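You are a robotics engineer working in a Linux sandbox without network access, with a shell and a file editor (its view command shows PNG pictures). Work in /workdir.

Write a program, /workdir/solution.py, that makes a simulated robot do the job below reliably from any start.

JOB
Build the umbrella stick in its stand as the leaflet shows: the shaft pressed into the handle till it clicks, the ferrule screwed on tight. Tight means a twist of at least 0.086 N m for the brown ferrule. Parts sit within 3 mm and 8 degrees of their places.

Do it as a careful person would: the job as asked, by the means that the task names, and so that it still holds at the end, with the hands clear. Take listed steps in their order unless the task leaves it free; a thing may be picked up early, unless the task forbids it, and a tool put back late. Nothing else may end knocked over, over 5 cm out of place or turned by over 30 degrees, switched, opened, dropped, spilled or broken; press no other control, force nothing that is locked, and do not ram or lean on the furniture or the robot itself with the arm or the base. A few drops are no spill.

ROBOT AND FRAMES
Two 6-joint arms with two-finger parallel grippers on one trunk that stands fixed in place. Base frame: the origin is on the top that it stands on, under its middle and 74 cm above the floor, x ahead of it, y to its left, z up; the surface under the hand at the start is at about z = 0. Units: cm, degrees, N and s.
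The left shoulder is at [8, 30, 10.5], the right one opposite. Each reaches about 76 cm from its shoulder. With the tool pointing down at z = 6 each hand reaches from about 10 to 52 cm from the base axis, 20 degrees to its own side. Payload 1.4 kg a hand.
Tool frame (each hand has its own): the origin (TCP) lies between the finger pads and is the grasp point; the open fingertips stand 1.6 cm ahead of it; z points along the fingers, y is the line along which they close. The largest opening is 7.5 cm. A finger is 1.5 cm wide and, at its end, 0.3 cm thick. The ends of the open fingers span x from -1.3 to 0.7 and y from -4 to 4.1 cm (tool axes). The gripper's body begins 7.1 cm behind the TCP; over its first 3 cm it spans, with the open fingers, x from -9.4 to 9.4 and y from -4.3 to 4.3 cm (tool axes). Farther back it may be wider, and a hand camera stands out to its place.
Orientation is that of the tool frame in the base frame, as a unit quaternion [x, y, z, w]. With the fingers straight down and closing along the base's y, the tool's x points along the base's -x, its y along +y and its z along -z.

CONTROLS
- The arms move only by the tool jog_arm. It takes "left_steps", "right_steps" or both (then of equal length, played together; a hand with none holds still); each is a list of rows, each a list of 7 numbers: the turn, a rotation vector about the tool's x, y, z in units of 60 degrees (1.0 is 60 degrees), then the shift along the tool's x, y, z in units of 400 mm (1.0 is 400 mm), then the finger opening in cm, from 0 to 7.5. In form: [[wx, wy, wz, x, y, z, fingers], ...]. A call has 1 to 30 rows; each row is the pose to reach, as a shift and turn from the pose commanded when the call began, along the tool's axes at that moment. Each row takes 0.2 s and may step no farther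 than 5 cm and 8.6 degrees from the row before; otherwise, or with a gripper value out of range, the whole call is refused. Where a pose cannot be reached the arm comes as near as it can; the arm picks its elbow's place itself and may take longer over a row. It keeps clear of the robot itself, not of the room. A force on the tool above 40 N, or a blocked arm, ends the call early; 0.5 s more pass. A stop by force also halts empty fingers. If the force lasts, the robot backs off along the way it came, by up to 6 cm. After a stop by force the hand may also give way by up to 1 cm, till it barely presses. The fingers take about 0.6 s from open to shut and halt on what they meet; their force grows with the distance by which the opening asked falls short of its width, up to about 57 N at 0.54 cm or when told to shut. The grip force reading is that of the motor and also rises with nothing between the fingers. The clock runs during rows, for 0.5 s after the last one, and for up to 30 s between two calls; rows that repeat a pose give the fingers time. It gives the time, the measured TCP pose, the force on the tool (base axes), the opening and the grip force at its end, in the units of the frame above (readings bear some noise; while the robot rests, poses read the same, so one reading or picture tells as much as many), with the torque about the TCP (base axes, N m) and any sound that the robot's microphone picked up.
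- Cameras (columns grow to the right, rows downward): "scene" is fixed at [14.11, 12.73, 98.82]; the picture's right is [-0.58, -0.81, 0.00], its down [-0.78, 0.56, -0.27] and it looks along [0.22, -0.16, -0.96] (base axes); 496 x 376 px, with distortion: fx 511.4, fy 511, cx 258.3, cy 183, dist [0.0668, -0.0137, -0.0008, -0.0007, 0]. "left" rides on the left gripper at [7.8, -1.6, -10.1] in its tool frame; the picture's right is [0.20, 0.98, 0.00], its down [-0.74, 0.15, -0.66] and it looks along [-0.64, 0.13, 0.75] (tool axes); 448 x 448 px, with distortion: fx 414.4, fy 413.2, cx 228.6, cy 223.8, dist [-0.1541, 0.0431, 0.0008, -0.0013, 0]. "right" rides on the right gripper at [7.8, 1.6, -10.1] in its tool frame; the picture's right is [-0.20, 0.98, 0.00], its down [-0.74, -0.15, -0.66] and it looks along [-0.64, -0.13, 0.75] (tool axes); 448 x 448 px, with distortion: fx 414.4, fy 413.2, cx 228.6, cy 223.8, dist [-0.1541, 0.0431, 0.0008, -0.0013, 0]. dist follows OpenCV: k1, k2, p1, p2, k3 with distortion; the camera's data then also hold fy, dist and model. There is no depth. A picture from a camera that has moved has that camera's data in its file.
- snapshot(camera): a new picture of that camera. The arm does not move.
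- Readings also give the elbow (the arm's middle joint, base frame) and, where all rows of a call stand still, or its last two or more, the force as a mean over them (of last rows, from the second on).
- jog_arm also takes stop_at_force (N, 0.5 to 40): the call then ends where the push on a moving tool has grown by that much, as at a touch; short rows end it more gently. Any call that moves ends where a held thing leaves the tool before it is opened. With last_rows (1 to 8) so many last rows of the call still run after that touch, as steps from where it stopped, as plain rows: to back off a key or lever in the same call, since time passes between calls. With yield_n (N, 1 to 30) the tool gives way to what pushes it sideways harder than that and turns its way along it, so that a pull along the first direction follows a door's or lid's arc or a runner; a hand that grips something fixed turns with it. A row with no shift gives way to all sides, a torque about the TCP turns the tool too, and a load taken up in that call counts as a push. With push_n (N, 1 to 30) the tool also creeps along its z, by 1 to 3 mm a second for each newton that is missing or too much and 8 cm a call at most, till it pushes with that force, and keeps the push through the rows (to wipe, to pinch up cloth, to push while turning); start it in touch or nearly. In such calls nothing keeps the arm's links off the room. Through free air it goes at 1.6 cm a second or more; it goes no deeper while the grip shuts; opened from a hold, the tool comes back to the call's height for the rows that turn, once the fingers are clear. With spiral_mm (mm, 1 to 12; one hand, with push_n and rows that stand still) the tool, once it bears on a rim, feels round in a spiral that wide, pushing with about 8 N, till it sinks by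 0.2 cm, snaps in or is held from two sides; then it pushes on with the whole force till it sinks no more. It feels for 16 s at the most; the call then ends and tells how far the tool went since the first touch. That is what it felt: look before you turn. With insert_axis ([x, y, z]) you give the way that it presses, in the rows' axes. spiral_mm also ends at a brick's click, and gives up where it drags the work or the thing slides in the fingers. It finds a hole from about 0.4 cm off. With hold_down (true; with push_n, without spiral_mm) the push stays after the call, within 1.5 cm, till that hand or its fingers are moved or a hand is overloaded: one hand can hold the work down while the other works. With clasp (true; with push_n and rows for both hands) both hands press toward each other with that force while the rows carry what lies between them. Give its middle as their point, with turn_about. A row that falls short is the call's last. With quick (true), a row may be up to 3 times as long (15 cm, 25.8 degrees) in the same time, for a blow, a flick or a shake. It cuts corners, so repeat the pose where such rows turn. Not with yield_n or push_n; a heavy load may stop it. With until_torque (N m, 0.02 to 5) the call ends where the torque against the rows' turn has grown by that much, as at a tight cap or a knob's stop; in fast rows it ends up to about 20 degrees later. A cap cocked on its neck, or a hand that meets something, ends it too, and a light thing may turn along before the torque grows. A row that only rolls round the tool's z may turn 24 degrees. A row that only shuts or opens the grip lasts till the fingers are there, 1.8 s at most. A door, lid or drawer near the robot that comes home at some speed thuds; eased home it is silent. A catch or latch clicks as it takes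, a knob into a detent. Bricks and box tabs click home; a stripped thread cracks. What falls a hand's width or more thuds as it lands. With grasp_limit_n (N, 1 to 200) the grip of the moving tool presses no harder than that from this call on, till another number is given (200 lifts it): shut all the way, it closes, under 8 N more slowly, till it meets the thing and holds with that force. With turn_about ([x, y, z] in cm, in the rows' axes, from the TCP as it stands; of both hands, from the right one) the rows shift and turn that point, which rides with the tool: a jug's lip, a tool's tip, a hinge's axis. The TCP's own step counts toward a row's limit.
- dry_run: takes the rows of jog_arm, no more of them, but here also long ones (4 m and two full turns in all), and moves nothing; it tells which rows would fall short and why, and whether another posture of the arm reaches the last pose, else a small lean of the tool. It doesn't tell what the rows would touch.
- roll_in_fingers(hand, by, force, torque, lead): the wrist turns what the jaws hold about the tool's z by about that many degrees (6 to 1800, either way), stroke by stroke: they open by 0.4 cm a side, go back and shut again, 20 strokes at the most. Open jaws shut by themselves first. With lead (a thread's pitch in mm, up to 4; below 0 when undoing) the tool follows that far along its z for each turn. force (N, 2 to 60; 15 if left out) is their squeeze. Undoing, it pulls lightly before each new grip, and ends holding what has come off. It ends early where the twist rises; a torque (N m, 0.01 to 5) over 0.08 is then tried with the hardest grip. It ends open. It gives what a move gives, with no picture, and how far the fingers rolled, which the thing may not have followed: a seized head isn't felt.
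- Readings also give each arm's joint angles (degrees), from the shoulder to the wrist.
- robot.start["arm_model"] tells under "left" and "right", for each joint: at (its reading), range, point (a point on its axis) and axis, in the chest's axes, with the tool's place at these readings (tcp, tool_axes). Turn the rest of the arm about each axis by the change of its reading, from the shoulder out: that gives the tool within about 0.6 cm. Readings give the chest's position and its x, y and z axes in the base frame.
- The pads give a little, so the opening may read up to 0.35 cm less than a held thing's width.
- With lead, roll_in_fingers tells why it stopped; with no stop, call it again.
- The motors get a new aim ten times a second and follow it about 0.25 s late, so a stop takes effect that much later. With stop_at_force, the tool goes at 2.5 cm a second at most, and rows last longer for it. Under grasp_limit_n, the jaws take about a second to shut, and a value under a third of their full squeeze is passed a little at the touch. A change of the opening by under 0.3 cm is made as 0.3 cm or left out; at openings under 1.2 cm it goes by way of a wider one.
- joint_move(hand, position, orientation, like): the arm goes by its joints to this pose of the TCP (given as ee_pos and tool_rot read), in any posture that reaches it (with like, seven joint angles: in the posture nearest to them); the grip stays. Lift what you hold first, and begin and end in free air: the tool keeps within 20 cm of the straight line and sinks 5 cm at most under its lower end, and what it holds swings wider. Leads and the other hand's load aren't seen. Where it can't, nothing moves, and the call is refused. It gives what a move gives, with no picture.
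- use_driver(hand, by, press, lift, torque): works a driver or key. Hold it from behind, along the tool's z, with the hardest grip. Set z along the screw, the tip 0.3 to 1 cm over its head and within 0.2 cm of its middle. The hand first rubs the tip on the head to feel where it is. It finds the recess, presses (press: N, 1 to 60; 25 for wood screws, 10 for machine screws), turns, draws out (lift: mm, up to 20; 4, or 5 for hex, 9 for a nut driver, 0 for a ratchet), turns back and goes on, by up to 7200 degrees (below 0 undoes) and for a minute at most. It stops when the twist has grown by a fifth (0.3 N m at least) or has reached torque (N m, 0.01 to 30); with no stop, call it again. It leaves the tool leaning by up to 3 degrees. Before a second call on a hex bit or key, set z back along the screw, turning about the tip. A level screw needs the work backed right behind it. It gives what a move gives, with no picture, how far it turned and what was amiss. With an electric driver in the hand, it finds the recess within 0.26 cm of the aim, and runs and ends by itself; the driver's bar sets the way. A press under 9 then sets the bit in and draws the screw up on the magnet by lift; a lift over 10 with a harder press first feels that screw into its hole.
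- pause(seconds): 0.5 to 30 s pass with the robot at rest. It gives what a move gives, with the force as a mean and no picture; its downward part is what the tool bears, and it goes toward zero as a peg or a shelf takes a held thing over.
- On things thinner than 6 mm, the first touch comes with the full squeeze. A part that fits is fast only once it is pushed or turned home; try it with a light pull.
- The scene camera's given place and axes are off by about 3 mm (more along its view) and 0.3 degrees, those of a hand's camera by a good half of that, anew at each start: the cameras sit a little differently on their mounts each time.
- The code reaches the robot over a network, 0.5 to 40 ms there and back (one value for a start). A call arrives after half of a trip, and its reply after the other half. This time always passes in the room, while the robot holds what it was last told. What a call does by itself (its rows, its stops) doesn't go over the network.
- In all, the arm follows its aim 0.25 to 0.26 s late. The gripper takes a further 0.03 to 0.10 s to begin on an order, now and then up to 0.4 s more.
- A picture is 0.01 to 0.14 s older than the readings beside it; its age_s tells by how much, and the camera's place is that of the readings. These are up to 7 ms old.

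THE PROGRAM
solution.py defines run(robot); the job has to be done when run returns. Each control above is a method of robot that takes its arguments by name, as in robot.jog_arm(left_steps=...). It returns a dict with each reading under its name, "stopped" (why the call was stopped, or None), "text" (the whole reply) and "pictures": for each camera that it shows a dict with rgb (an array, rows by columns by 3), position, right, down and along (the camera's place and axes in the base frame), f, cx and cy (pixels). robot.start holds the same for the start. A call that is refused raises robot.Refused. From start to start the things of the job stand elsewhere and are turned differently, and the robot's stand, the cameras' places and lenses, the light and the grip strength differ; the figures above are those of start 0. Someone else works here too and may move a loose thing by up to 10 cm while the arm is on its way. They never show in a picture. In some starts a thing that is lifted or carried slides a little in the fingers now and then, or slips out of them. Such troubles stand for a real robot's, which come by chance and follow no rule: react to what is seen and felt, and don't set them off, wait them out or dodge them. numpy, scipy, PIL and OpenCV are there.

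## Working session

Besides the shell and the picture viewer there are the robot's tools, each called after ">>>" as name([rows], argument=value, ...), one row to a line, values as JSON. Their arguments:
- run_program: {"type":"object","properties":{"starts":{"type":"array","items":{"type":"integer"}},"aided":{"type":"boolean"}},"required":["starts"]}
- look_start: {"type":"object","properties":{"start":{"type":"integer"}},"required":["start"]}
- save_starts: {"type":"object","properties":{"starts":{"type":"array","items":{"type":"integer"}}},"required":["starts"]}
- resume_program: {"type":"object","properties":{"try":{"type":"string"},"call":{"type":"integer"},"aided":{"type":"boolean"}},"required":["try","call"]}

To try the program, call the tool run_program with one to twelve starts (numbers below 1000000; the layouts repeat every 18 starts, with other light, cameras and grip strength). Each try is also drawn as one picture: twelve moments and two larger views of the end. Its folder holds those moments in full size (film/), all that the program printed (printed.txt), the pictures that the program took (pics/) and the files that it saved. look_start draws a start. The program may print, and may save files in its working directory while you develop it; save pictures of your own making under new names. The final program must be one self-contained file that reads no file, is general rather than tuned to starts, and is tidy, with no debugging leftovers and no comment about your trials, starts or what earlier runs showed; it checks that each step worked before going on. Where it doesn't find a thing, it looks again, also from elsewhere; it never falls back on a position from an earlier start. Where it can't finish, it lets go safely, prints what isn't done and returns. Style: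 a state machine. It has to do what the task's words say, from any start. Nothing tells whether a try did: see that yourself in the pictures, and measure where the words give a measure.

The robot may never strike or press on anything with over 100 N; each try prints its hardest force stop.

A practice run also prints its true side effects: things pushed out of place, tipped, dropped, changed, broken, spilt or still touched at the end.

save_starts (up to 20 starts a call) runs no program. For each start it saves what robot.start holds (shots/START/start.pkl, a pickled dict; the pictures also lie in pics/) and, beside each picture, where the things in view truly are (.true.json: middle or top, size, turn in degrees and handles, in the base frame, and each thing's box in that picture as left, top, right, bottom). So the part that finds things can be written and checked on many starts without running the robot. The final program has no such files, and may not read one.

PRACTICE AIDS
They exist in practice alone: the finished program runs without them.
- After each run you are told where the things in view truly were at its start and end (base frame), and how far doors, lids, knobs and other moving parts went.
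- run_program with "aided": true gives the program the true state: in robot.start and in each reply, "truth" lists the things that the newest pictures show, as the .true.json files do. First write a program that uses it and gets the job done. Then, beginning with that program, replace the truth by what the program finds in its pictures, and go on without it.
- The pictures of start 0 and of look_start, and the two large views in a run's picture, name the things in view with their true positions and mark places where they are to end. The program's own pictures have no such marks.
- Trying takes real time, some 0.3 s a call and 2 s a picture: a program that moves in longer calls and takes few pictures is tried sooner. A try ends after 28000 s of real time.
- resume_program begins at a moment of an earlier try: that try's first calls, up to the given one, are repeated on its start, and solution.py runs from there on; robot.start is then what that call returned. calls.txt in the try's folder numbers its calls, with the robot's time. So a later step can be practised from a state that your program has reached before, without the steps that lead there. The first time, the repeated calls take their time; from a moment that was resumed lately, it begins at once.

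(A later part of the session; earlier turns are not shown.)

```bash
cd /workdir && cat src/a_base.py src/b_shapes.py
```

```text
"""Builds the umbrella stick in its stand.

Lengths are in cm and angles in degrees. A pose is a 4 x 4 matrix; a part's own frame lies in the
middle of its foot, with z up its axis.
"""
import functools
import itertools
import time, pickle  #DBG

import cv2
import numpy as np
from scipy.spatial.transform import Rotation

rad, deg = np.radians, np.degrees
norm = np.linalg.norm
UP = np.array([0.0, 0.0, 1.0])


class Trouble(Exception):
    """A step did not work; the state machine decides what to try next."""


# ---------------------------------------------------------------------------------- geometry

def unit(v):
    v = np.asarray(v, float)
    return v / np.maximum(norm(v, axis=-1, keepdims=True), 1e-12)


def spin(axis, angle):
    """Rotation matrices about the x (0), y (1) or z (2) axis."""
    angle = rad(np.asarray(angle, float))
    i, j = (axis + 1) % 3, (axis + 2) % 3
    m = np.zeros(angle.shape + (3, 3))
    m[..., axis, axis] = 1
    m[..., i, i] = m[..., j, j] = np.cos(angle)
    m[..., j, i] = np.sin(angle)
    m[..., i, j] = -m[..., j, i]
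    return m


def turn(vector):
    return cv2.Rodrigues(rad(np.asarray(vector, float)))[0]


def turn_of(matrix):
    return deg(Rotation.from_matrix(matrix).as_rotvec())


def angle_between(a, b):
    return deg(np.arctan2(norm(np.cross(a, b)), np.dot(a, b)))


def swing(a, b):
    """The shortest rotation that takes direction a to direction b."""
    axis = np.cross(a, b)
    if norm(axis) < 1e-9:
        axis = np.cross(a, [0.6, 0.8, 0.0])
    return turn(unit(axis) * angle_between(a, b))


def heading(v):
    return deg(np.arctan2(v[1], v[0]))


def wrap(angle, period=360.0):
    return (angle + period / 2) % period - period / 2


def pose(position=(0, 0, 0), rotation=np.eye(3)):
    m = np.eye(4)
    m[:3, :3], m[:3, 3] = rotation, position
    return m


def inverse(m):
    return pose(-m[:3, :3].T @ m[:3, 3], m[:3, :3].T)


def carry(m, points):
    return np.asarray(points, float) @ m[:3, :3].T + m[:3, 3]


def moved(m, shift=(0, 0, 0), rotation=np.eye(3), about=None):
    """The pose after a turn about a point (its own origin by default) and a shift, in base axes."""
    about = m[:3, 3] if about is None else about
    return pose(about + rotation @ (m[:3, 3] - about) + shift, rotation @ m[:3, :3])


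def blend(a, b, share):
    return moved(a, (b[:3, 3] - a[:3, 3]) * share, turn(turn_of(b[:3, :3] @ a[:3, :3].T) * share))


def leaning(azimuth, lean):
    """Tool axes with the fingers leaning from straight down toward an azimuth, closing level."""
    return spin(2, azimuth) @ spin(1, 180 - lean)


# -------------------------------------------------------------------------------- kinematics

SHOULDER, UPPER_ARM, FOREARM, WRIST, HAND = 2.0, 26.4, (-6.0, 0.0, 24.5), 7.4, (4.4, 0.0, 16.62)
FLEX = np.array([0.0, 0.045, 0.09, 0.3, 1.1, 0.0])      # degrees per N m of the arm's own weight
PLAY = np.array([0.18, 0.05, 0.04, 0.055, 0.08, 0.1])   # between motor and link, either way


class Chain:
    """One arm's joints; the motors' angles differ from the links' by offsets and by flex."""

    def __init__(self, hand, start):
        model = start["arm_model"][hand]
        self.side = 1 if hand == "right" else -1
        self.base = np.round(np.add(start["chest position"], [*model["point"][0][:2], 0]), 1)
        self.low, self.high = np.delete(np.array(model["range"]), 2, 0).T
        self.offset, self.footing = np.zeros(6), np.eye(3)

    def frames(self, q):
        """Tool poses, joint pivots and joint axes for link angles (..., 6)."""
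        q, s = np.asarray(q, float), self.side
        r1 = self.footing @ spin(2, s * q[..., 0])
        r2 = r1 @ spin(1, q[..., 1])
        r3 = r2 @ spin(1, q[..., 2])
        r4 = r3 @ spin(1, q[..., 3])
        r6 = r4 @ spin(0, s * (q[..., 4] - 90)) @ spin(2, s * q[..., 5])
        p2 = self.base + r1[..., 0] * SHOULDER
        p3 = p2 + r2[..., 2] * UPPER_ARM
        p4 = p3 + r3 @ FOREARM
        p5 = p4 + r4[..., 2] * WRIST
        tool = np.zeros(q.shape[:-1] + (4, 4))
        tool[..., :3, :3], tool[..., :3, 3], tool[..., 3, 3] = r6, p5 + r6 @ HAND, 1
        pivots = np.stack([self.base + 0 * p2, p2, p3, p4, p5, p5], -2)
        axes = np.stack([s * r1[..., 2], r1[..., 1], r1[..., 1], r1[..., 1], s * r4[..., 0], s * r6[..., 2]], -2)
        return tool, pivots, axes

    def twists(self, q, point):
        """Shift of a point of the hand, and the hand's turn, per degree of each joint (6 x 6)."""
        _, pivots, axes = self.frames(q)
        return np.vstack([rad(np.cross(axes, point - pivots)).T, axes.T])

    def solve(self, tool):
        """Link angles for a tool pose, or None if it is too far away."""
        w = (tool[:3, 3] - tool[:3, :3] @ HAND - self.base) @ self.footing
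        m = spin(2, -heading(w)) @ self.footing.T @ tool[:3, :3]
        pitch = wrap(deg(np.arctan2(m[0, 2], m[2, 2])) - 130) + 130
        x = np.hypot(w[0], w[1]) - SHOULDER - WRIST * np.sin(rad(pitch))
        z = w[2] - WRIST * np.cos(rad(pitch))
        length = norm(FOREARM)
        cosine = (x * x + z * z - UPPER_ARM ** 2 - length ** 2) / (2 * UPPER_ARM * length)
        if abs(cosine) > 1:
            return None
        bend = np.arccos(cosine)
        q2 = deg(np.arctan2(x, z) - np.arctan2(length * np.sin(bend), UPPER_ARM + length * cosine))
        q3 = deg(bend - np.arctan2(FOREARM[0], FOREARM[2]))
        q5 = 90 - self.side * deg(np.arcsin(np.clip(m[1, 2], -1, 1)))
        return np.array([self.side * heading(w), q2, q3, pitch - q2 - q3, q5, self.side * heading(m[1, 1::-1])])

    def sag(self, q):
        tool, p, axes = self.frames(q)
        weights = np.array([0.0, 1.3, 1.0, 0.45, 0.4, 0.6]) * 0.0981
        centres = np.array([p[0], (p[1] + p[2]) / 2, (p[2] + p[3]) / 2, 0.4 * p[3] + 0.6 * p[4], p[4],
                            p[4] + 7 * tool[:3, 2]])
        levers = np.array([weights[j:] @ (centres[j:] - p[j]) for j in range(6)])
        return FLEX * np.sum(axes * np.cross(levers, -UP), 1)

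    def links(self, motors):
        return motors + self.offset + self.sag(motors)

    def tool(self, motors):
        return self.frames(self.links(motors))[0]

    def motors(self, tool, margin=2.0):
        """Motor angles for a true tool pose, or None if it is out of reach."""
        q = self.solve(tool)
        if q is None:
            return None
        q = q - self.offset - self.sag(q - self.offset)
        return q if self.room(q) >= margin else None

    def room(self, q):
        """How far the joints are from their limits and the elbow from being straight."""
        return min((q - self.low).min(), (self.high - q).min(), q[2] - 12)


# ----------------------------------------------------------------------------------- cameras

class View:
    """A picture with its lens and the pose of its camera."""

    def __init__(self, picture):
        self.rgb = np.ascontiguousarray(picture["rgb"], np.uint8)
        self.height, self.width = self.rgb.shape[:2]
        self.focal = np.array([picture["f"], picture.get("fy", picture["f"])])
        self.centre = np.array([picture["cx"], picture["cy"]]) - 0.5
        self.lens = np.array(picture.get("dist", np.zeros(5)), float)
        axes = np.array([picture["right"], picture["down"], picture["along"]]).T
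        self.pose = pose(picture["position"], Rotation.from_matrix(axes).as_matrix())
        self.arm, self.tools, self.openings = None, {}, {}
        self.slopes = self.grain = self.shades = None
        self.tint, self.layers = np.zeros(3), {}

    def correct(self, change):
        """Shifts and turns the camera, and with it the hand that it rides on."""
        before, self.pose = self.pose, moved(self.pose, change[:3], turn(change[3:]))
        if self.arm:
            self.tools[self.arm.hand] = self.pose @ inverse(before) @ self.tools[self.arm.hand]

    @property
    def eye(self):
        return self.pose[:3, 3]

    def project(self, points):
        p = (np.asarray(points, float) - self.eye) @ self.pose[:3, :3]
        depth = np.maximum(p[..., 2], 0.01)
        x, y = np.clip(p[..., 0] / depth, -1.2, 1.2), np.clip(p[..., 1] / depth, -1.2, 1.2)
        k1, k2, p1, p2, k3 = self.lens
        r = x * x + y * y
        gain = 1 + r * (k1 + r * (k2 + r * k3))
        bent = [x * gain + 2 * p1 * x * y + p2 * (r + 2 * x * x), y * gain + p1 * (r + 2 * y * y) + 2 * p2 * x * y]
        return np.stack(bent, -1) * self.focal + self.centre

    def rays(self, pixels):
        """Unit directions of pixels in the camera's own axes."""
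        matrix = np.array([[self.focal[0], 0, self.centre[0]], [0, self.focal[1], self.centre[1]], [0, 0, 1]])
        flat = cv2.undistortPoints(np.asarray(pixels, float).reshape(-1, 1, 2), matrix, self.lens)[:, 0]
        return unit(np.c_[flat, np.ones(len(flat))])

    def on_level(self, pixels, z):
        rays = self.rays(pixels) @ self.pose[:3, :3].T
        return self.eye + rays * ((z - self.eye[2]) / np.minimum(rays[:, 2], -1e-3))[:, None]

    def inside(self, pixels, border=3):
        return np.all((pixels >= border) & (pixels <= np.array([self.width, self.height]) - 1 - border), -1)


def sample(image, pixels):
    """Bilinear values of an image at pixels (..., 2)."""
    flat = np.asarray(pixels, np.float32).reshape(-1, 2)
    grid = np.resize(flat, (len(flat) // 1024 + 1, 1024, 2)) if len(flat) else np.zeros((1, 1024, 2), np.float32)
    values = cv2.remap(image, grid, None, cv2.INTER_LINEAR, borderMode=cv2.BORDER_REPLICATE)
    return values.reshape((-1,) + image.shape[2:])[:len(flat)].reshape(np.shape(pixels)[:-1] + image.shape[2:])


# ------------------------------------------------------------------------------------ shapes

def circle(radius, z, corners=32):
    angles = np.arange(corners) * 2 * np.pi / corners
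    return np.c_[radius * np.cos(angles), radius * np.sin(angles), np.full(corners, z)]


def oblong(half_x, half_y, z, rounding=0.0, corners=4):
    """A level rectangle with rounded corners."""
    per = corners // 4
    angles = rad(np.repeat([0, 90, 180, 270], per) + np.tile(np.linspace(0, 90, per) if per > 1 else 45, 4))
    signs = np.repeat([(1, 1), (-1, 1), (-1, -1), (1, -1)], per, 0)
    flat = signs * (half_x - rounding, half_y - rounding) + rounding * np.c_[np.cos(angles), np.sin(angles)]
    return np.c_[flat, np.full(corners, z)]


def lathe(*profile, corners=32):
    """A round solid; its profile of (radius, height) runs outward, up and inward again."""
    return np.array([circle(radius, z, corners) for radius, z in profile])


def block(half_x, half_y, bottom, top):
    return np.array([oblong(0, 0, bottom), oblong(half_x, half_y, bottom), oblong(half_x, half_y, top), oblong(0, 0, top)])


def blocked(eye, points, quads):
    """Which points lie hidden from the eye behind one of some flat four-sided faces."""
    corners, sights = quads - eye, points - eye
    normals = np.cross(corners[:, 2] - corners[:, 0], corners[:, 3] - corners[:, 1])
    heights = np.sum(normals * corners.mean(1), 1)
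    front = heights < -1e-9
    corners, normals, heights = corners[front], normals[front], heights[front]
    hit = sights @ normals.T * (1 - 0.06 / norm(sights, axis=1, keepdims=True)) < heights
    for k in range(4):
        hit &= sights @ np.cross(corners[:, k - 1], corners[:, k]).T <= 1e-9
    return hit.any(1)


class Shape:
    """A surface made of lofts; a loft is a closed run of rings (rings, corners, 3)."""

    def __init__(self, *lofts):
        quads, edges = [], []
        for a in lofts:
            b, d = np.roll(a, -1, 1), np.roll(a, -1, 0)
            c = np.roll(b, -1, 0)
            normals = unit(np.cross(c - a, d - b))
            quads.append(np.stack([a, b, c, d], 2).reshape(-1, 4, 3))
            edges.append(np.stack([a, b, normals, np.roll(normals, 1, 0)], 2).reshape(-1, 4, 3))
            edges.append(np.stack([a, d, normals, np.roll(normals, 1, 1)], 2).reshape(-1, 4, 3))
        quads, edges = np.concatenate(quads), np.concatenate(edges)
        self.quads = quads[norm(np.cross(quads[:, 2] - quads[:, 0], quads[:, 3] - quads[:, 1]), axis=1) > 1e-6]
        self.edges = edges[(norm(edges[:, 1] - edges[:, 0], axis=1) > 1e-6) & (norm(edges[:, 2:], axis=2).min(1) > 0.5)]
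        self.points = self.quads.reshape(-1, 3)
        self.height = self.points[:, 2].max()
        self.radius = norm(self.points[:, :2], axis=1).max()
        self.middle = UP * self.height / 2
        size = max(self.radius, 0.6)
        self.balls = np.array([(0, 0, z, size) for z in np.linspace(0, self.height, int(self.height / size) + 3)[1:-1]])

    def outline(self, eye, spacing):
        """Points on the rims and creases that show from an eye, their tangents, and their outward directions."""
        a, b, one, two = self.edges.transpose(1, 0, 2)
        facing = np.sum(one * (eye - a), 1) > 0, np.sum(two * (eye - a), 1) > 0
        rim = facing[0] != facing[1]
        chosen = np.flatnonzero(rim | facing[0] & (np.sum(one * two, 1) < 0.77))
        lengths = norm(np.cross((b - a)[chosen], unit(eye - a[chosen])), axis=1)
        ends = np.cumsum(lengths)
        marks = np.linspace(0, ends[-1], int(np.clip(ends[-1] / spacing, 24, 500)), endpoint=False) + 1e-4
        k = np.searchsorted(ends, marks)
        share, k = ((ends[k] - marks) / lengths[k])[:, None], chosen[k]
        points, outward = a[k] + share * (b - a)[k], unit(one[k] + two[k])
        seen = ~blocked(eye, points + 0.02 * outward, self.quads)
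        return points[seen], unit(b - a)[k][seen], outward[seen], rim[k][seen]

    def skin(self, eye, count):
        """Points spread over the surface that shows from an eye."""
        q, random = self.quads, np.random.default_rng(0)
        areas = np.maximum(np.sum(np.cross(q[:, 2] - q[:, 0], q[:, 3] - q[:, 1]) * unit(eye - q[:, 0]), 1), 0)
        q = q[np.searchsorted(np.cumsum(areas), (np.arange(count) + 0.5) / count * areas.sum())]
        u, v = random.random((2, count, 1))
        points = (1 - v) * (q[:, 0] + u * (q[:, 1] - q[:, 0])) + v * (q[:, 3] + u * (q[:, 2] - q[:, 3]))
        return points[~blocked(eye, points, self.quads)]


@functools.lru_cache(None)
def finger_quads(opening, margin=0.1):
    """The faces of a gripper's fingers and body in its tool frame, a little too large."""
    rings = [oblong((front - back) / 2 + margin, thick / 2 + margin, z) + [(front + back) / 2, (opening + thick) / 2, 0]
             for z, back, front, thick in ((-7.2, -9.4, 0.9, 2.6), (-5.5, -9.0, 0.9, 2.5), (-3.9, -5.6, 0.8, 1.85),
                                           (0.1, -1.8, 0.7, 0.55), (1.6 + margin, -0.45, 0.7, 0.3))]
    finger = np.array([rings[0].mean(0) + 0 * rings[0], *rings, rings[-1].mean(0) + 0 * rings[0]])
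    other = (finger * [1, -1, 1])[:, ::-1]
    return Shape(finger, other, block(5.2, 4.4, -10, -6.9) - [4.3, 0, 0], block(3, 3, -20, -10) - [4.4, 0, 0]).quads


SHAPES = {
    "stand": Shape(block(4.2, 5.0, 0, 0.8),
                   np.array([oblong(h, h, z) for h, z in ((2.34, 0.8), (2.34, 3.25), (1.73, 3.25), (1.55, 2.95), (1.55, 0.8))])),
    "board": Shape(block(10, 6.25, 0, 0.9)),
    "holder": Shape(lathe((0, 0), (1.2, 0), (1.2, 3.0), (0, 3.0))),
    "handle": Shape(np.array([oblong(0, 0, 0, 0, 32), oblong(1.3, 1.3, 0, 0.65, 32), oblong(1.5, 1.5, 0.4, 0.75, 32),
                              oblong(1.5, 1.5, 5.0, 0.75, 32), oblong(1.35, 1.35, 5.6, 0.7, 32),
                              circle(0.42, 5.6), circle(0.42, 2.6), circle(0, 2.6)])),
    "shaft": Shape(lathe((0, 0), (0.385, 0), (0.385, 13.4), (0.29, 13.4), (0.29, 17.5), (0, 17.5), corners=24)),
    "cup": Shape(lathe((0.43, 0), (1.3, 0), (1.65, 0.4), (1.9, 1.0), (1.9, 1.8), (1.68, 1.8), (1.68, 1.0), (1.2, 0.27),
                       (0.43, 0.27))),
    "spring": Shape(lathe((0, 0), (0.6, 0), (0.6, 2.6), (0, 2.6))),
    "runner": Shape(lathe((0.44, 0), (0.68, 0), (0.68, 0.2), (0.61, 0.4), (0.61, 1.4), (0.69, 1.55), (0.69, 3.4),
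                          (1.13, 3.5), (1.13, 4.2), (0.44, 4.4))),
    "sleeve": Shape(lathe((0.44, 0), (0.69, 0), (0.69, 2.2), (0.44, 2.2))),
    "notch": Shape(lathe((0.32, 0), (0.73, 0), (0.73, 0.38), (1.18, 0.48), (1.18, 1.15), (0.6, 1.3), (0.32, 1.3))),
    "washer": Shape(lathe((0.33, 0), (1.4, 0), (1.4, 0.3), (0.33, 0.3))),
    "rosette": Shape(lathe((0.33, 0), (1.86, 0), (1.86, 0.3), (0.33, 0.3))),
    "cap": Shape(lathe((0.32, 0), (1.6, 0), (1.6, 0.3), (1.3, 0.6), (0.8, 0.77), (0.32, 0.8))),
    "ferrule": Shape(lathe((0, 0), (0.78, 0), (0.8, 0.5), (0.8, 1.8), (0.66, 2.8), (0.5, 3.6), (0.4, 3.8), (0, 3.8))),
}
```

```bash
cd /workdir && cat src/c_motion.py
```

```text
# ------------------------------------------------------------------------------ arms in motion

OPEN = 7.5
FRICTION = np.array([0.35, 1.0, 0.85, 1.0, 0.65, 0.7])        # degrees that a moving joint trails its aim
BREAKAWAY = np.array([0.55, 1.45, 1.2, 1.3, 0.9, 1.05])       # smallest pulse that moves a resting joint

FINGER_BALLS = np.array([(x, radius, z, radius) for z, radius, xs in (
    (1.38, 0.22, (-0.35, 0.1, 0.5)), (0.7, 0.27, (-0.9, -0.25, 0.45)), (0.0, 0.33, (-1.5, -0.6, 0.4)),
    (-1.0, 0.5, (-2.3, -1.0, 0.25)), (-2.2, 0.7, (-3.2, -1.6, 0.0)), (-3.6, 0.95, (-4.4, -2.3, -0.2)),
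    (-5.8, 1.3, (-8.3, -6.3, -4.3, -2.3, -0.5))) for x in xs])
BODY_BALLS = np.array(
    [(x, y, -8.0, 1.25) for x in (-8.6, -6.5, -4.4, -2.3, -0.3) for y in (-3.2, -1.1, 1.1, 3.2)]
    + [(-4.4, 0, z, 3.2) for z in (-11, -14, -17, -20)] + [(-8.3, 0, -9.8, 1.7), (-8.4, 0, -16.6, 3.4)])
CAMERA_BALLS = np.array([(x, 0.2 * x, -12 + 0.08 * x, 0.8) for x in (0, 1.7, 3.4, 5.1, 6.8)]
                        + [(8.7, 1.8, -11.1, 1.6)])


class Arm:
    """What is known of one arm: its readings, its aim, its friction and what it holds."""

    def __init__(self, hand, start):
        self.hand = hand
        self.chain, self.nominal = Chain(hand, start), Chain(hand, start)
        self.mount = None
        self.slack = np.zeros(6)
        self.lag = np.array([-FRICTION, FRICTION])
        self.pulse = np.array([BREAKAWAY, BREAKAWAY])
        self.grip = OPEN
        self.load = None
        self.q = None
        self.read(start)
        self.aim = self.q.copy()

    def read(self, reply):
        """Takes the motor angles from a reply, sharpened by the finer readings of the tool's pose."""
        q = np.delete(np.array(reply[self.hand + "_joint angles"], float), 2)
        tool = self.nominal.frames(q)[0]
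        rotation = Rotation.from_quat(reply[self.hand + "_tool_rot"]).as_matrix()
        miss = np.r_[reply[self.hand + "_ee_pos"] - tool[:3, 3], turn_of(rotation @ tool[:3, :3].T), np.zeros(6)]
        weight = 1 / np.repeat([0.008, 0.06, 0.035, 0.035], 3)
        system = np.vstack([self.nominal.twists(q, tool[:3, 3]), np.eye(6)])
        q += np.linalg.lstsq(system * weight[:, None], miss * weight, rcond=None)[0]
        if self.q is not None:
            self.slack = np.clip(self.slack - (q - self.q), -PLAY, PLAY)
        self.q = q
        self.opening = reply[self.hand + "_grip_width"]
        self.force = np.array(reply[self.hand + "_force"], float)

    @property
    def links(self):
        return self.chain.links(self.q) + self.slack

    @property
    def tool(self):
        return self.chain.frames(self.links)[0]

    @property
    def rest(self):
        """The aim, relative to the joints, at which friction holds them best."""
        return self.lag.mean(0)

    def rows(self, aims, grips):
        start = inverse(self.chain.frames(self.aim)[0])
        steps = [start @ tool for tool in self.chain.frames(np.array(aims))[0]]
        return [[*map(float, turn_of(s[:3, :3]) / 60), *map(float, s[:3, 3] / 40), float(grip)]
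                for s, grip in zip(steps, grips)]

    def balls(self, motors, opening=None, load=True):
        """Centres (n, m, 3) and radii (m) of balls that cover the arm; the finger balls come first."""
        motors = np.atleast_2d(motors)
        tools, p, _ = self.chain.frames(motors + self.chain.links(motors[0]) - motors[0])
        finger = FINGER_BALLS + [0, (self.opening if opening is None else opening) / 2, 0, 0]
        local = [finger, finger * [1, -1, 1, 1], BODY_BALLS, CAMERA_BALLS * [1, self.chain.side, 1, 1]]
        if load and self.load is not None:
            covering = self.load.shape.balls
            local.append(np.c_[carry(self.load.place, covering[:, :3]), covering[:, 3]])
        local = np.vstack(local)
        centres = local[:, :3] @ tools[:, :3, :3].transpose(0, 2, 1) + tools[:, None, :3, 3]
        links = [p[:, j] + share * (p[:, j + 1] - p[:, j]) for j in (1, 2) for share in (0.25, 0.5, 0.75, 1.0)]
        return np.concatenate([centres, np.stack(links, 1)], 1), np.r_[local[:, 3], 4.5, 4.5, 4.5, 6, 4.5, 4.5, 4.5, 4.5]


def prism(place, half=(0.0, 0.0), radius=0.0, top=0.0):
    """An upright obstacle: a rectangle with rounded corners that reaches up to a height."""
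    return [place[0, 3], place[1, 3], *unit(place[:2, 0] + 1e-9), *half, radius, top]


def prism_distance(points, prisms):
    """Distances (..., k) of points from upright obstacles; below zero inside."""
    x, y, c, s, half_x, half_y, radius, top = np.asarray(prisms, float).T
    dx, dy = points[..., :1] - x, points[..., 1:2] - y
    u, v = abs(c * dx + s * dy) - half_x, abs(c * dy - s * dx) - half_y
    side = np.hypot(np.maximum(u, 0), np.maximum(v, 0)) + np.minimum(np.maximum(u, v), 0) - radius
    over = points[..., 2:] - top
    return np.hypot(np.maximum(side, 0), np.maximum(over, 0)) + np.minimum(np.maximum(side, over), 0)


class Rig:
    """Both arms, moved through a room whose obstacles are known."""

    def __init__(self, robot):
        self.robot = robot
        self.left, self.right = self.arms = [Arm(hand, robot.start) for hand in ("left", "right")]
        self.obstacles = {"robot": [prism(pose(), radius=6, top=8), prism(pose(), radius=3, top=100)]
                          + [prism(pose(arm.chain.base), radius=5.5, top=15) for arm in self.arms]}
        self.wall = None
        self.heard, self.tints, self.travel_floor = "", {}, 7.0
        self.random = np.random.default_rng(0)

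    def other(self, arm):
        return self.right if arm is self.left else self.left

    # -- talking to the robot

    def take(self, reply):
        for arm in self.arms:
            arm.read(reply)
        self.heard += " ".join(line for line in reply["text"].splitlines() if "sound" in line or "heard" in line)
        self.note(reply)  #DBG
        return reply

    def send(self, arm, aims, grips=None, **options):
        """Plays a list of motor aims, one row each."""
        grips = [arm.grip] * len(aims) if grips is None else grips
        rows = []
        for before, aim, grip in zip([arm.aim, *aims], aims, grips):
            a, b = arm.chain.frames([before, aim])[0]
            pieces = int(max(norm(b[:3, 3] - a[:3, 3]) / 4.7, norm(turn_of(b[:3, :3] @ a[:3, :3].T)) / 8.2)) + 1
            rows += [(between, grip) for between in np.linspace(before, aim, pieces + 1)[1:]]
        aims, grips = zip(*rows)
        for first in range(0, len(aims), 30):
            part = slice(first, first + 30)
            try:
                reply = self.robot.jog_arm(**{arm.hand + "_steps": arm.rows(aims[part], grips[part])}, **options)
            except self.robot.Refused as refusal:
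                raise Trouble(f"a move was refused: {refusal}")
            self.take(reply)
            arm.aim, arm.grip = np.array(aims[part][-1]), grips[part][-1]
            if reply["stopped"] or "out of reach" in reply["text"]:
                self.regain(arm)
                raise Trouble(f"a move ended early: {reply['stopped'] or 'out of reach'}")

    def regain(self, arm):
        """After a move that ended early, makes the aim known again by setting it to where the arm is."""
        arm.aim = arm.q.copy()
        tool = arm.nominal.frames(arm.aim)[0]
        try:
            self.take(self.robot.joint_move(hand=arm.hand, position=tool[:3, 3].tolist(),
                                            orientation=Rotation.from_matrix(tool[:3, :3]).as_quat().tolist()))
        except self.robot.Refused:
            pass

    def snapshot(self, arm=None):
        camera = arm.hand if arm else "scene"
        picture = self.robot.snapshot(camera=camera)["pictures"][camera]
        view = View(picture)
        view.arm, view.tint = arm, self.tints.get(camera, view.tint)
        view.tools = {a.hand: a.tool for a in self.arms}
        view.openings = {a.hand: a.opening for a in self.arms}
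        if arm:
            if arm.mount is None:
                arm.mount = inverse(arm.nominal.frames(arm.q)[0]) @ view.pose
            view.motors, view.slack = arm.q.copy(), arm.slack.copy()
            view.pose = arm.tool @ arm.mount
        self.keep(view, picture)  #DBG
        return view

    # -- moving against friction

    def follow(self, arm, path, speed=2.0, learn=True, **options):
        """Runs along a path of motor angles at `speed` cm a row, with the aim ahead by each joint's friction."""
        path = np.vstack([arm.q, path])
        dense = np.vstack([np.linspace(a, b, int(abs(b - a).max()) + 2) for a, b in zip(path, path[1:])])
        changes = np.diff(arm.chain.frames(dense)[0], axis=0)
        steps = np.max([norm(changes[:, :3, 3], axis=1), 0.55 * deg(norm(changes[:, :3, :3], axis=(1, 2))) / np.sqrt(2),
                        0.5 * norm(np.diff(dense, axis=0), axis=1)], 0)
        length = np.r_[0, np.cumsum(steps)]
        count = int(length[-1] / speed) + 3
        pace = np.minimum(np.minimum(np.arange(count), np.arange(count)[::-1] * 0.7) + 0.6, 2.0)
        while length[-1] * pace.max() / pace.sum() > speed * 1.1:
            pace = np.insert(pace, pace.argmax(), pace.max())
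        marks = np.r_[0, np.cumsum(pace)] / pace.sum() * length[-1]
        points = np.array([np.interp(marks, length, joint) for joint in dense.T]).T
        drift, aims, furthest = np.zeros(6), [], points[0]
        for point in points[1:]:
            drift = np.where(abs(point - furthest) > 0.12, np.sign(point - furthest), drift)
            furthest = np.where((point - furthest) * drift > 0, point, furthest)
            aims.append(point + np.select([drift < 0, drift > 0], arm.lag, arm.rest))
        self.send(arm, aims + aims[-1:], **options)
        if learn:
            for j in np.flatnonzero(abs(points[-1] - points[max(-6, -len(points))]) > 1.0):
                way = int(drift[j] > 0)
                trailing = np.clip((arm.aim[j] - arm.q[j]) * drift[j], -0.3, 2.0) * drift[j]
                arm.lag[way, j] += 0.25 * (trailing - arm.lag[way, j])

    def straight(self, arm, goal, start=None):
        """Motor angles along the straight line to a tool pose, or None if some lie out of reach."""
        start = arm.chain.tool(arm.q) if start is None else start
        count = int(max(norm(goal[:3, 3] - start[:3, 3]), norm(turn_of(goal[:3, :3] @ start[:3, :3].T)) / 5)) + 1
        path = [arm.chain.motors(blend(start, goal, (k + 1) / count), 0.3) for k in range(count)]
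        return None if any(q is None for q in path) else np.array(path)

    def slide(self, arm, goal, speed=0.8, **options):
        path = self.straight(arm, goal)
        if path is None:
            raise Trouble("a straight move is out of reach")
        self.follow(arm, path, speed, **options)

    def nudge(self, arm, change):
        """Moves resting joints by fractions of a degree: a short pulse of the aim breaks them loose."""
        way, joints = (change > 0).astype(int), np.arange(6)
        size, before = np.minimum(abs(change), 0.6), arm.q
        kick = np.sign(change) * (arm.pulse[way, joints] + 1.3 * size)
        landing = before + arm.rest + change
        self.send(arm, [np.where(size > 0, landing + kick - np.sign(change) * size, landing), landing])
        gone = (arm.q - before) * np.sign(change)
        NUDGES.append((arm.hand, before, change, kick, arm.rest, arm.q - before))  #DBG
        adjust = np.select([gone < 0.35 * abs(change), gone > 1.5 * abs(change) + 0.05], [0.14, -0.2], 0.0)
        arm.pulse[way, joints] = np.clip(arm.pulse[way, joints] + adjust * (size > 0), 0.4 * BREAKAWAY, 1.8 * BREAKAWAY)

    def settle(self, arm, goal, point=(0, 0, 0), within=(0.1, 0.1, 1.5, 2.0), course=UP, tries=12):
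        """Nudges the tool until a point of it lies as at the goal pose. Returns the miss in tolerances.

        `within` allows a miss beside a course, in height, in tilt and in heading.
        """
        gauge = np.diag(1 / np.repeat(within, (2, 1, 2, 1)))
        gauge[:2, 2] = -course[:2] / course[2] / within[0]
        ease = np.array([0.25, 0.2, 0.25, 0.5, 0.6, 0.7])
        for attempt in range(tries + 1):
            tool = arm.tool
            miss = gauge @ np.r_[carry(goal, point) - carry(tool, point), turn_of(goal[:3, :3] @ tool[:3, :3].T)]
            worst = max(norm(miss[:2]), abs(miss[2]), norm(miss[3:5]), abs(miss[5]))
            if worst <= 1 or attempt == tries:
                self.log("settle", attempt, worst.round(1)) if worst > 1 or attempt > 7 else None  #DBG
                return worst
            system = gauge @ arm.chain.twists(arm.links, carry(tool, point))
            change = np.zeros(6)
            for count in range(1, 7):
                options = []
                for joints in map(list, itertools.combinations(range(6), count)):
                    a = system[:, joints]
                    step = np.linalg.solve(a.T @ a + np.diag(0.01 / ease[joints] ** 2), a.T @ miss)
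                    options.append((norm(miss - a @ step) + 0.1 * norm(step / ease[joints]), joints, step))
                cost, joints, step = min(options, key=lambda option: option[0])
                if norm(miss - system[:, joints] @ step) < 0.7 or count == 6:
                    change[joints] = step
                    break
            if abs(change).max() > 1.2:
                self.follow(arm, [arm.q + change], 0.5)
            else:
                self.nudge(arm, change)

    def set_grip(self, arm, opening, **options):
        self.send(arm, [arm.q + arm.rest] * 3, [opening] * 3, **options)

    # -- keeping clear

    def clearance(self, arm, motors, skip=(), floor=0.0, opening=None, load=True, partner=None):
        """The smallest gap, for each set of motor angles, between the arm and anything else."""
        centres, radii = arm.balls(motors, opening, load)
        prisms = [p for name, group in self.obstacles.items() if name not in skip for p in group]
        reach = prism_distance(centres, prisms)
        reach[:, -8:, 2:4] = np.inf
        gaps = np.minimum(reach.min(-1), centres[..., 2] - floor)
        if self.wall is not None:
            frame, half_width = self.wall
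            local = carry(inverse(frame), centres)
            gaps = np.minimum(gaps, np.maximum(local[..., 2], abs(local[..., 0]) - half_width))
        gaps = (gaps - radii).min(1)
        other = self.other(arm)
        theirs, their_radii = other.balls(other.q if partner is None else partner)
        squares = (centres ** 2).sum(-1)[..., None] + (theirs[0] ** 2).sum(-1) - 2 * centres @ theirs[0].T
        between = np.sqrt(np.maximum(squares, 0)) - radii[:, None] - their_radii
        return np.minimum(gaps, between.min((1, 2)) - 0.5)

    def route(self, arm, goal, margin=2.0):
        """A path of motor angles to the goal that keeps clear of everything, or None."""
        ends = self.clearance(arm, [arm.q, goal], floor=self.travel_floor)

        def free(a, b):
            line = np.linspace(a, b, int(abs(b - a).max() / 1.5) + 2)
            away = np.array([abs(line - end).max(1) for end in (arm.q, goal)])
            need = np.minimum(margin, (ends[:, None] - 0.3 + 0.08 * away).min(0))
            return np.all(self.clearance(arm, line, floor=self.travel_floor) >= need)

        if free(arm.q, goal):
            return [goal]
        low, high = arm.chain.low + 3, arm.chain.high - 3
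        trees = [[[arm.q]], [[goal]]]
        for attempt in range(400):
            mine, theirs = trees[attempt % 2], trees[1 - attempt % 2]
            branch = mine[0 if attempt < 40 else self.random.integers(len(mine))]
            share = self.random.uniform(0, 0.6)
            point = branch[-1] + share * (theirs[0][0] - branch[-1])
            point += self.random.normal(size=6) * [10, 14, 14, 14, 4, 4] * self.random.uniform(0.4, 1.4) + [0, -10, 3, -3, 0, 0]
            point = np.clip(point, low, high)
            if not free(branch[-1], point):
                continue
            mine.append(branch + [point])
            for end in sorted(theirs, key=lambda b: abs(b[-1] - point).max())[:3]:
                if free(point, end[-1]):
                    path = mine[-1] + end[::-1] if attempt % 2 == 0 else end + mine[-1][::-1]
                    for _ in range(3):
                        for k in range(1, len(path) - 1):
                            nearer = 0.65 * path[k] + 0.175 * (path[k - 1] + path[k + 1])
                            if free(path[k - 1], nearer) and free(nearer, path[k + 1]):
                                path[k] = nearer
                    return path[1:]
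        return None

    def travel(self, arm, goal):
        """Goes through free air to a set of motor angles."""
        path = None if goal is None else self.route(arm, goal) or self.route(arm, goal, 1.0)
        if path is None:
            raise Trouble("there is no free way for the arm")
        self.follow(arm, path, 3.2)
```

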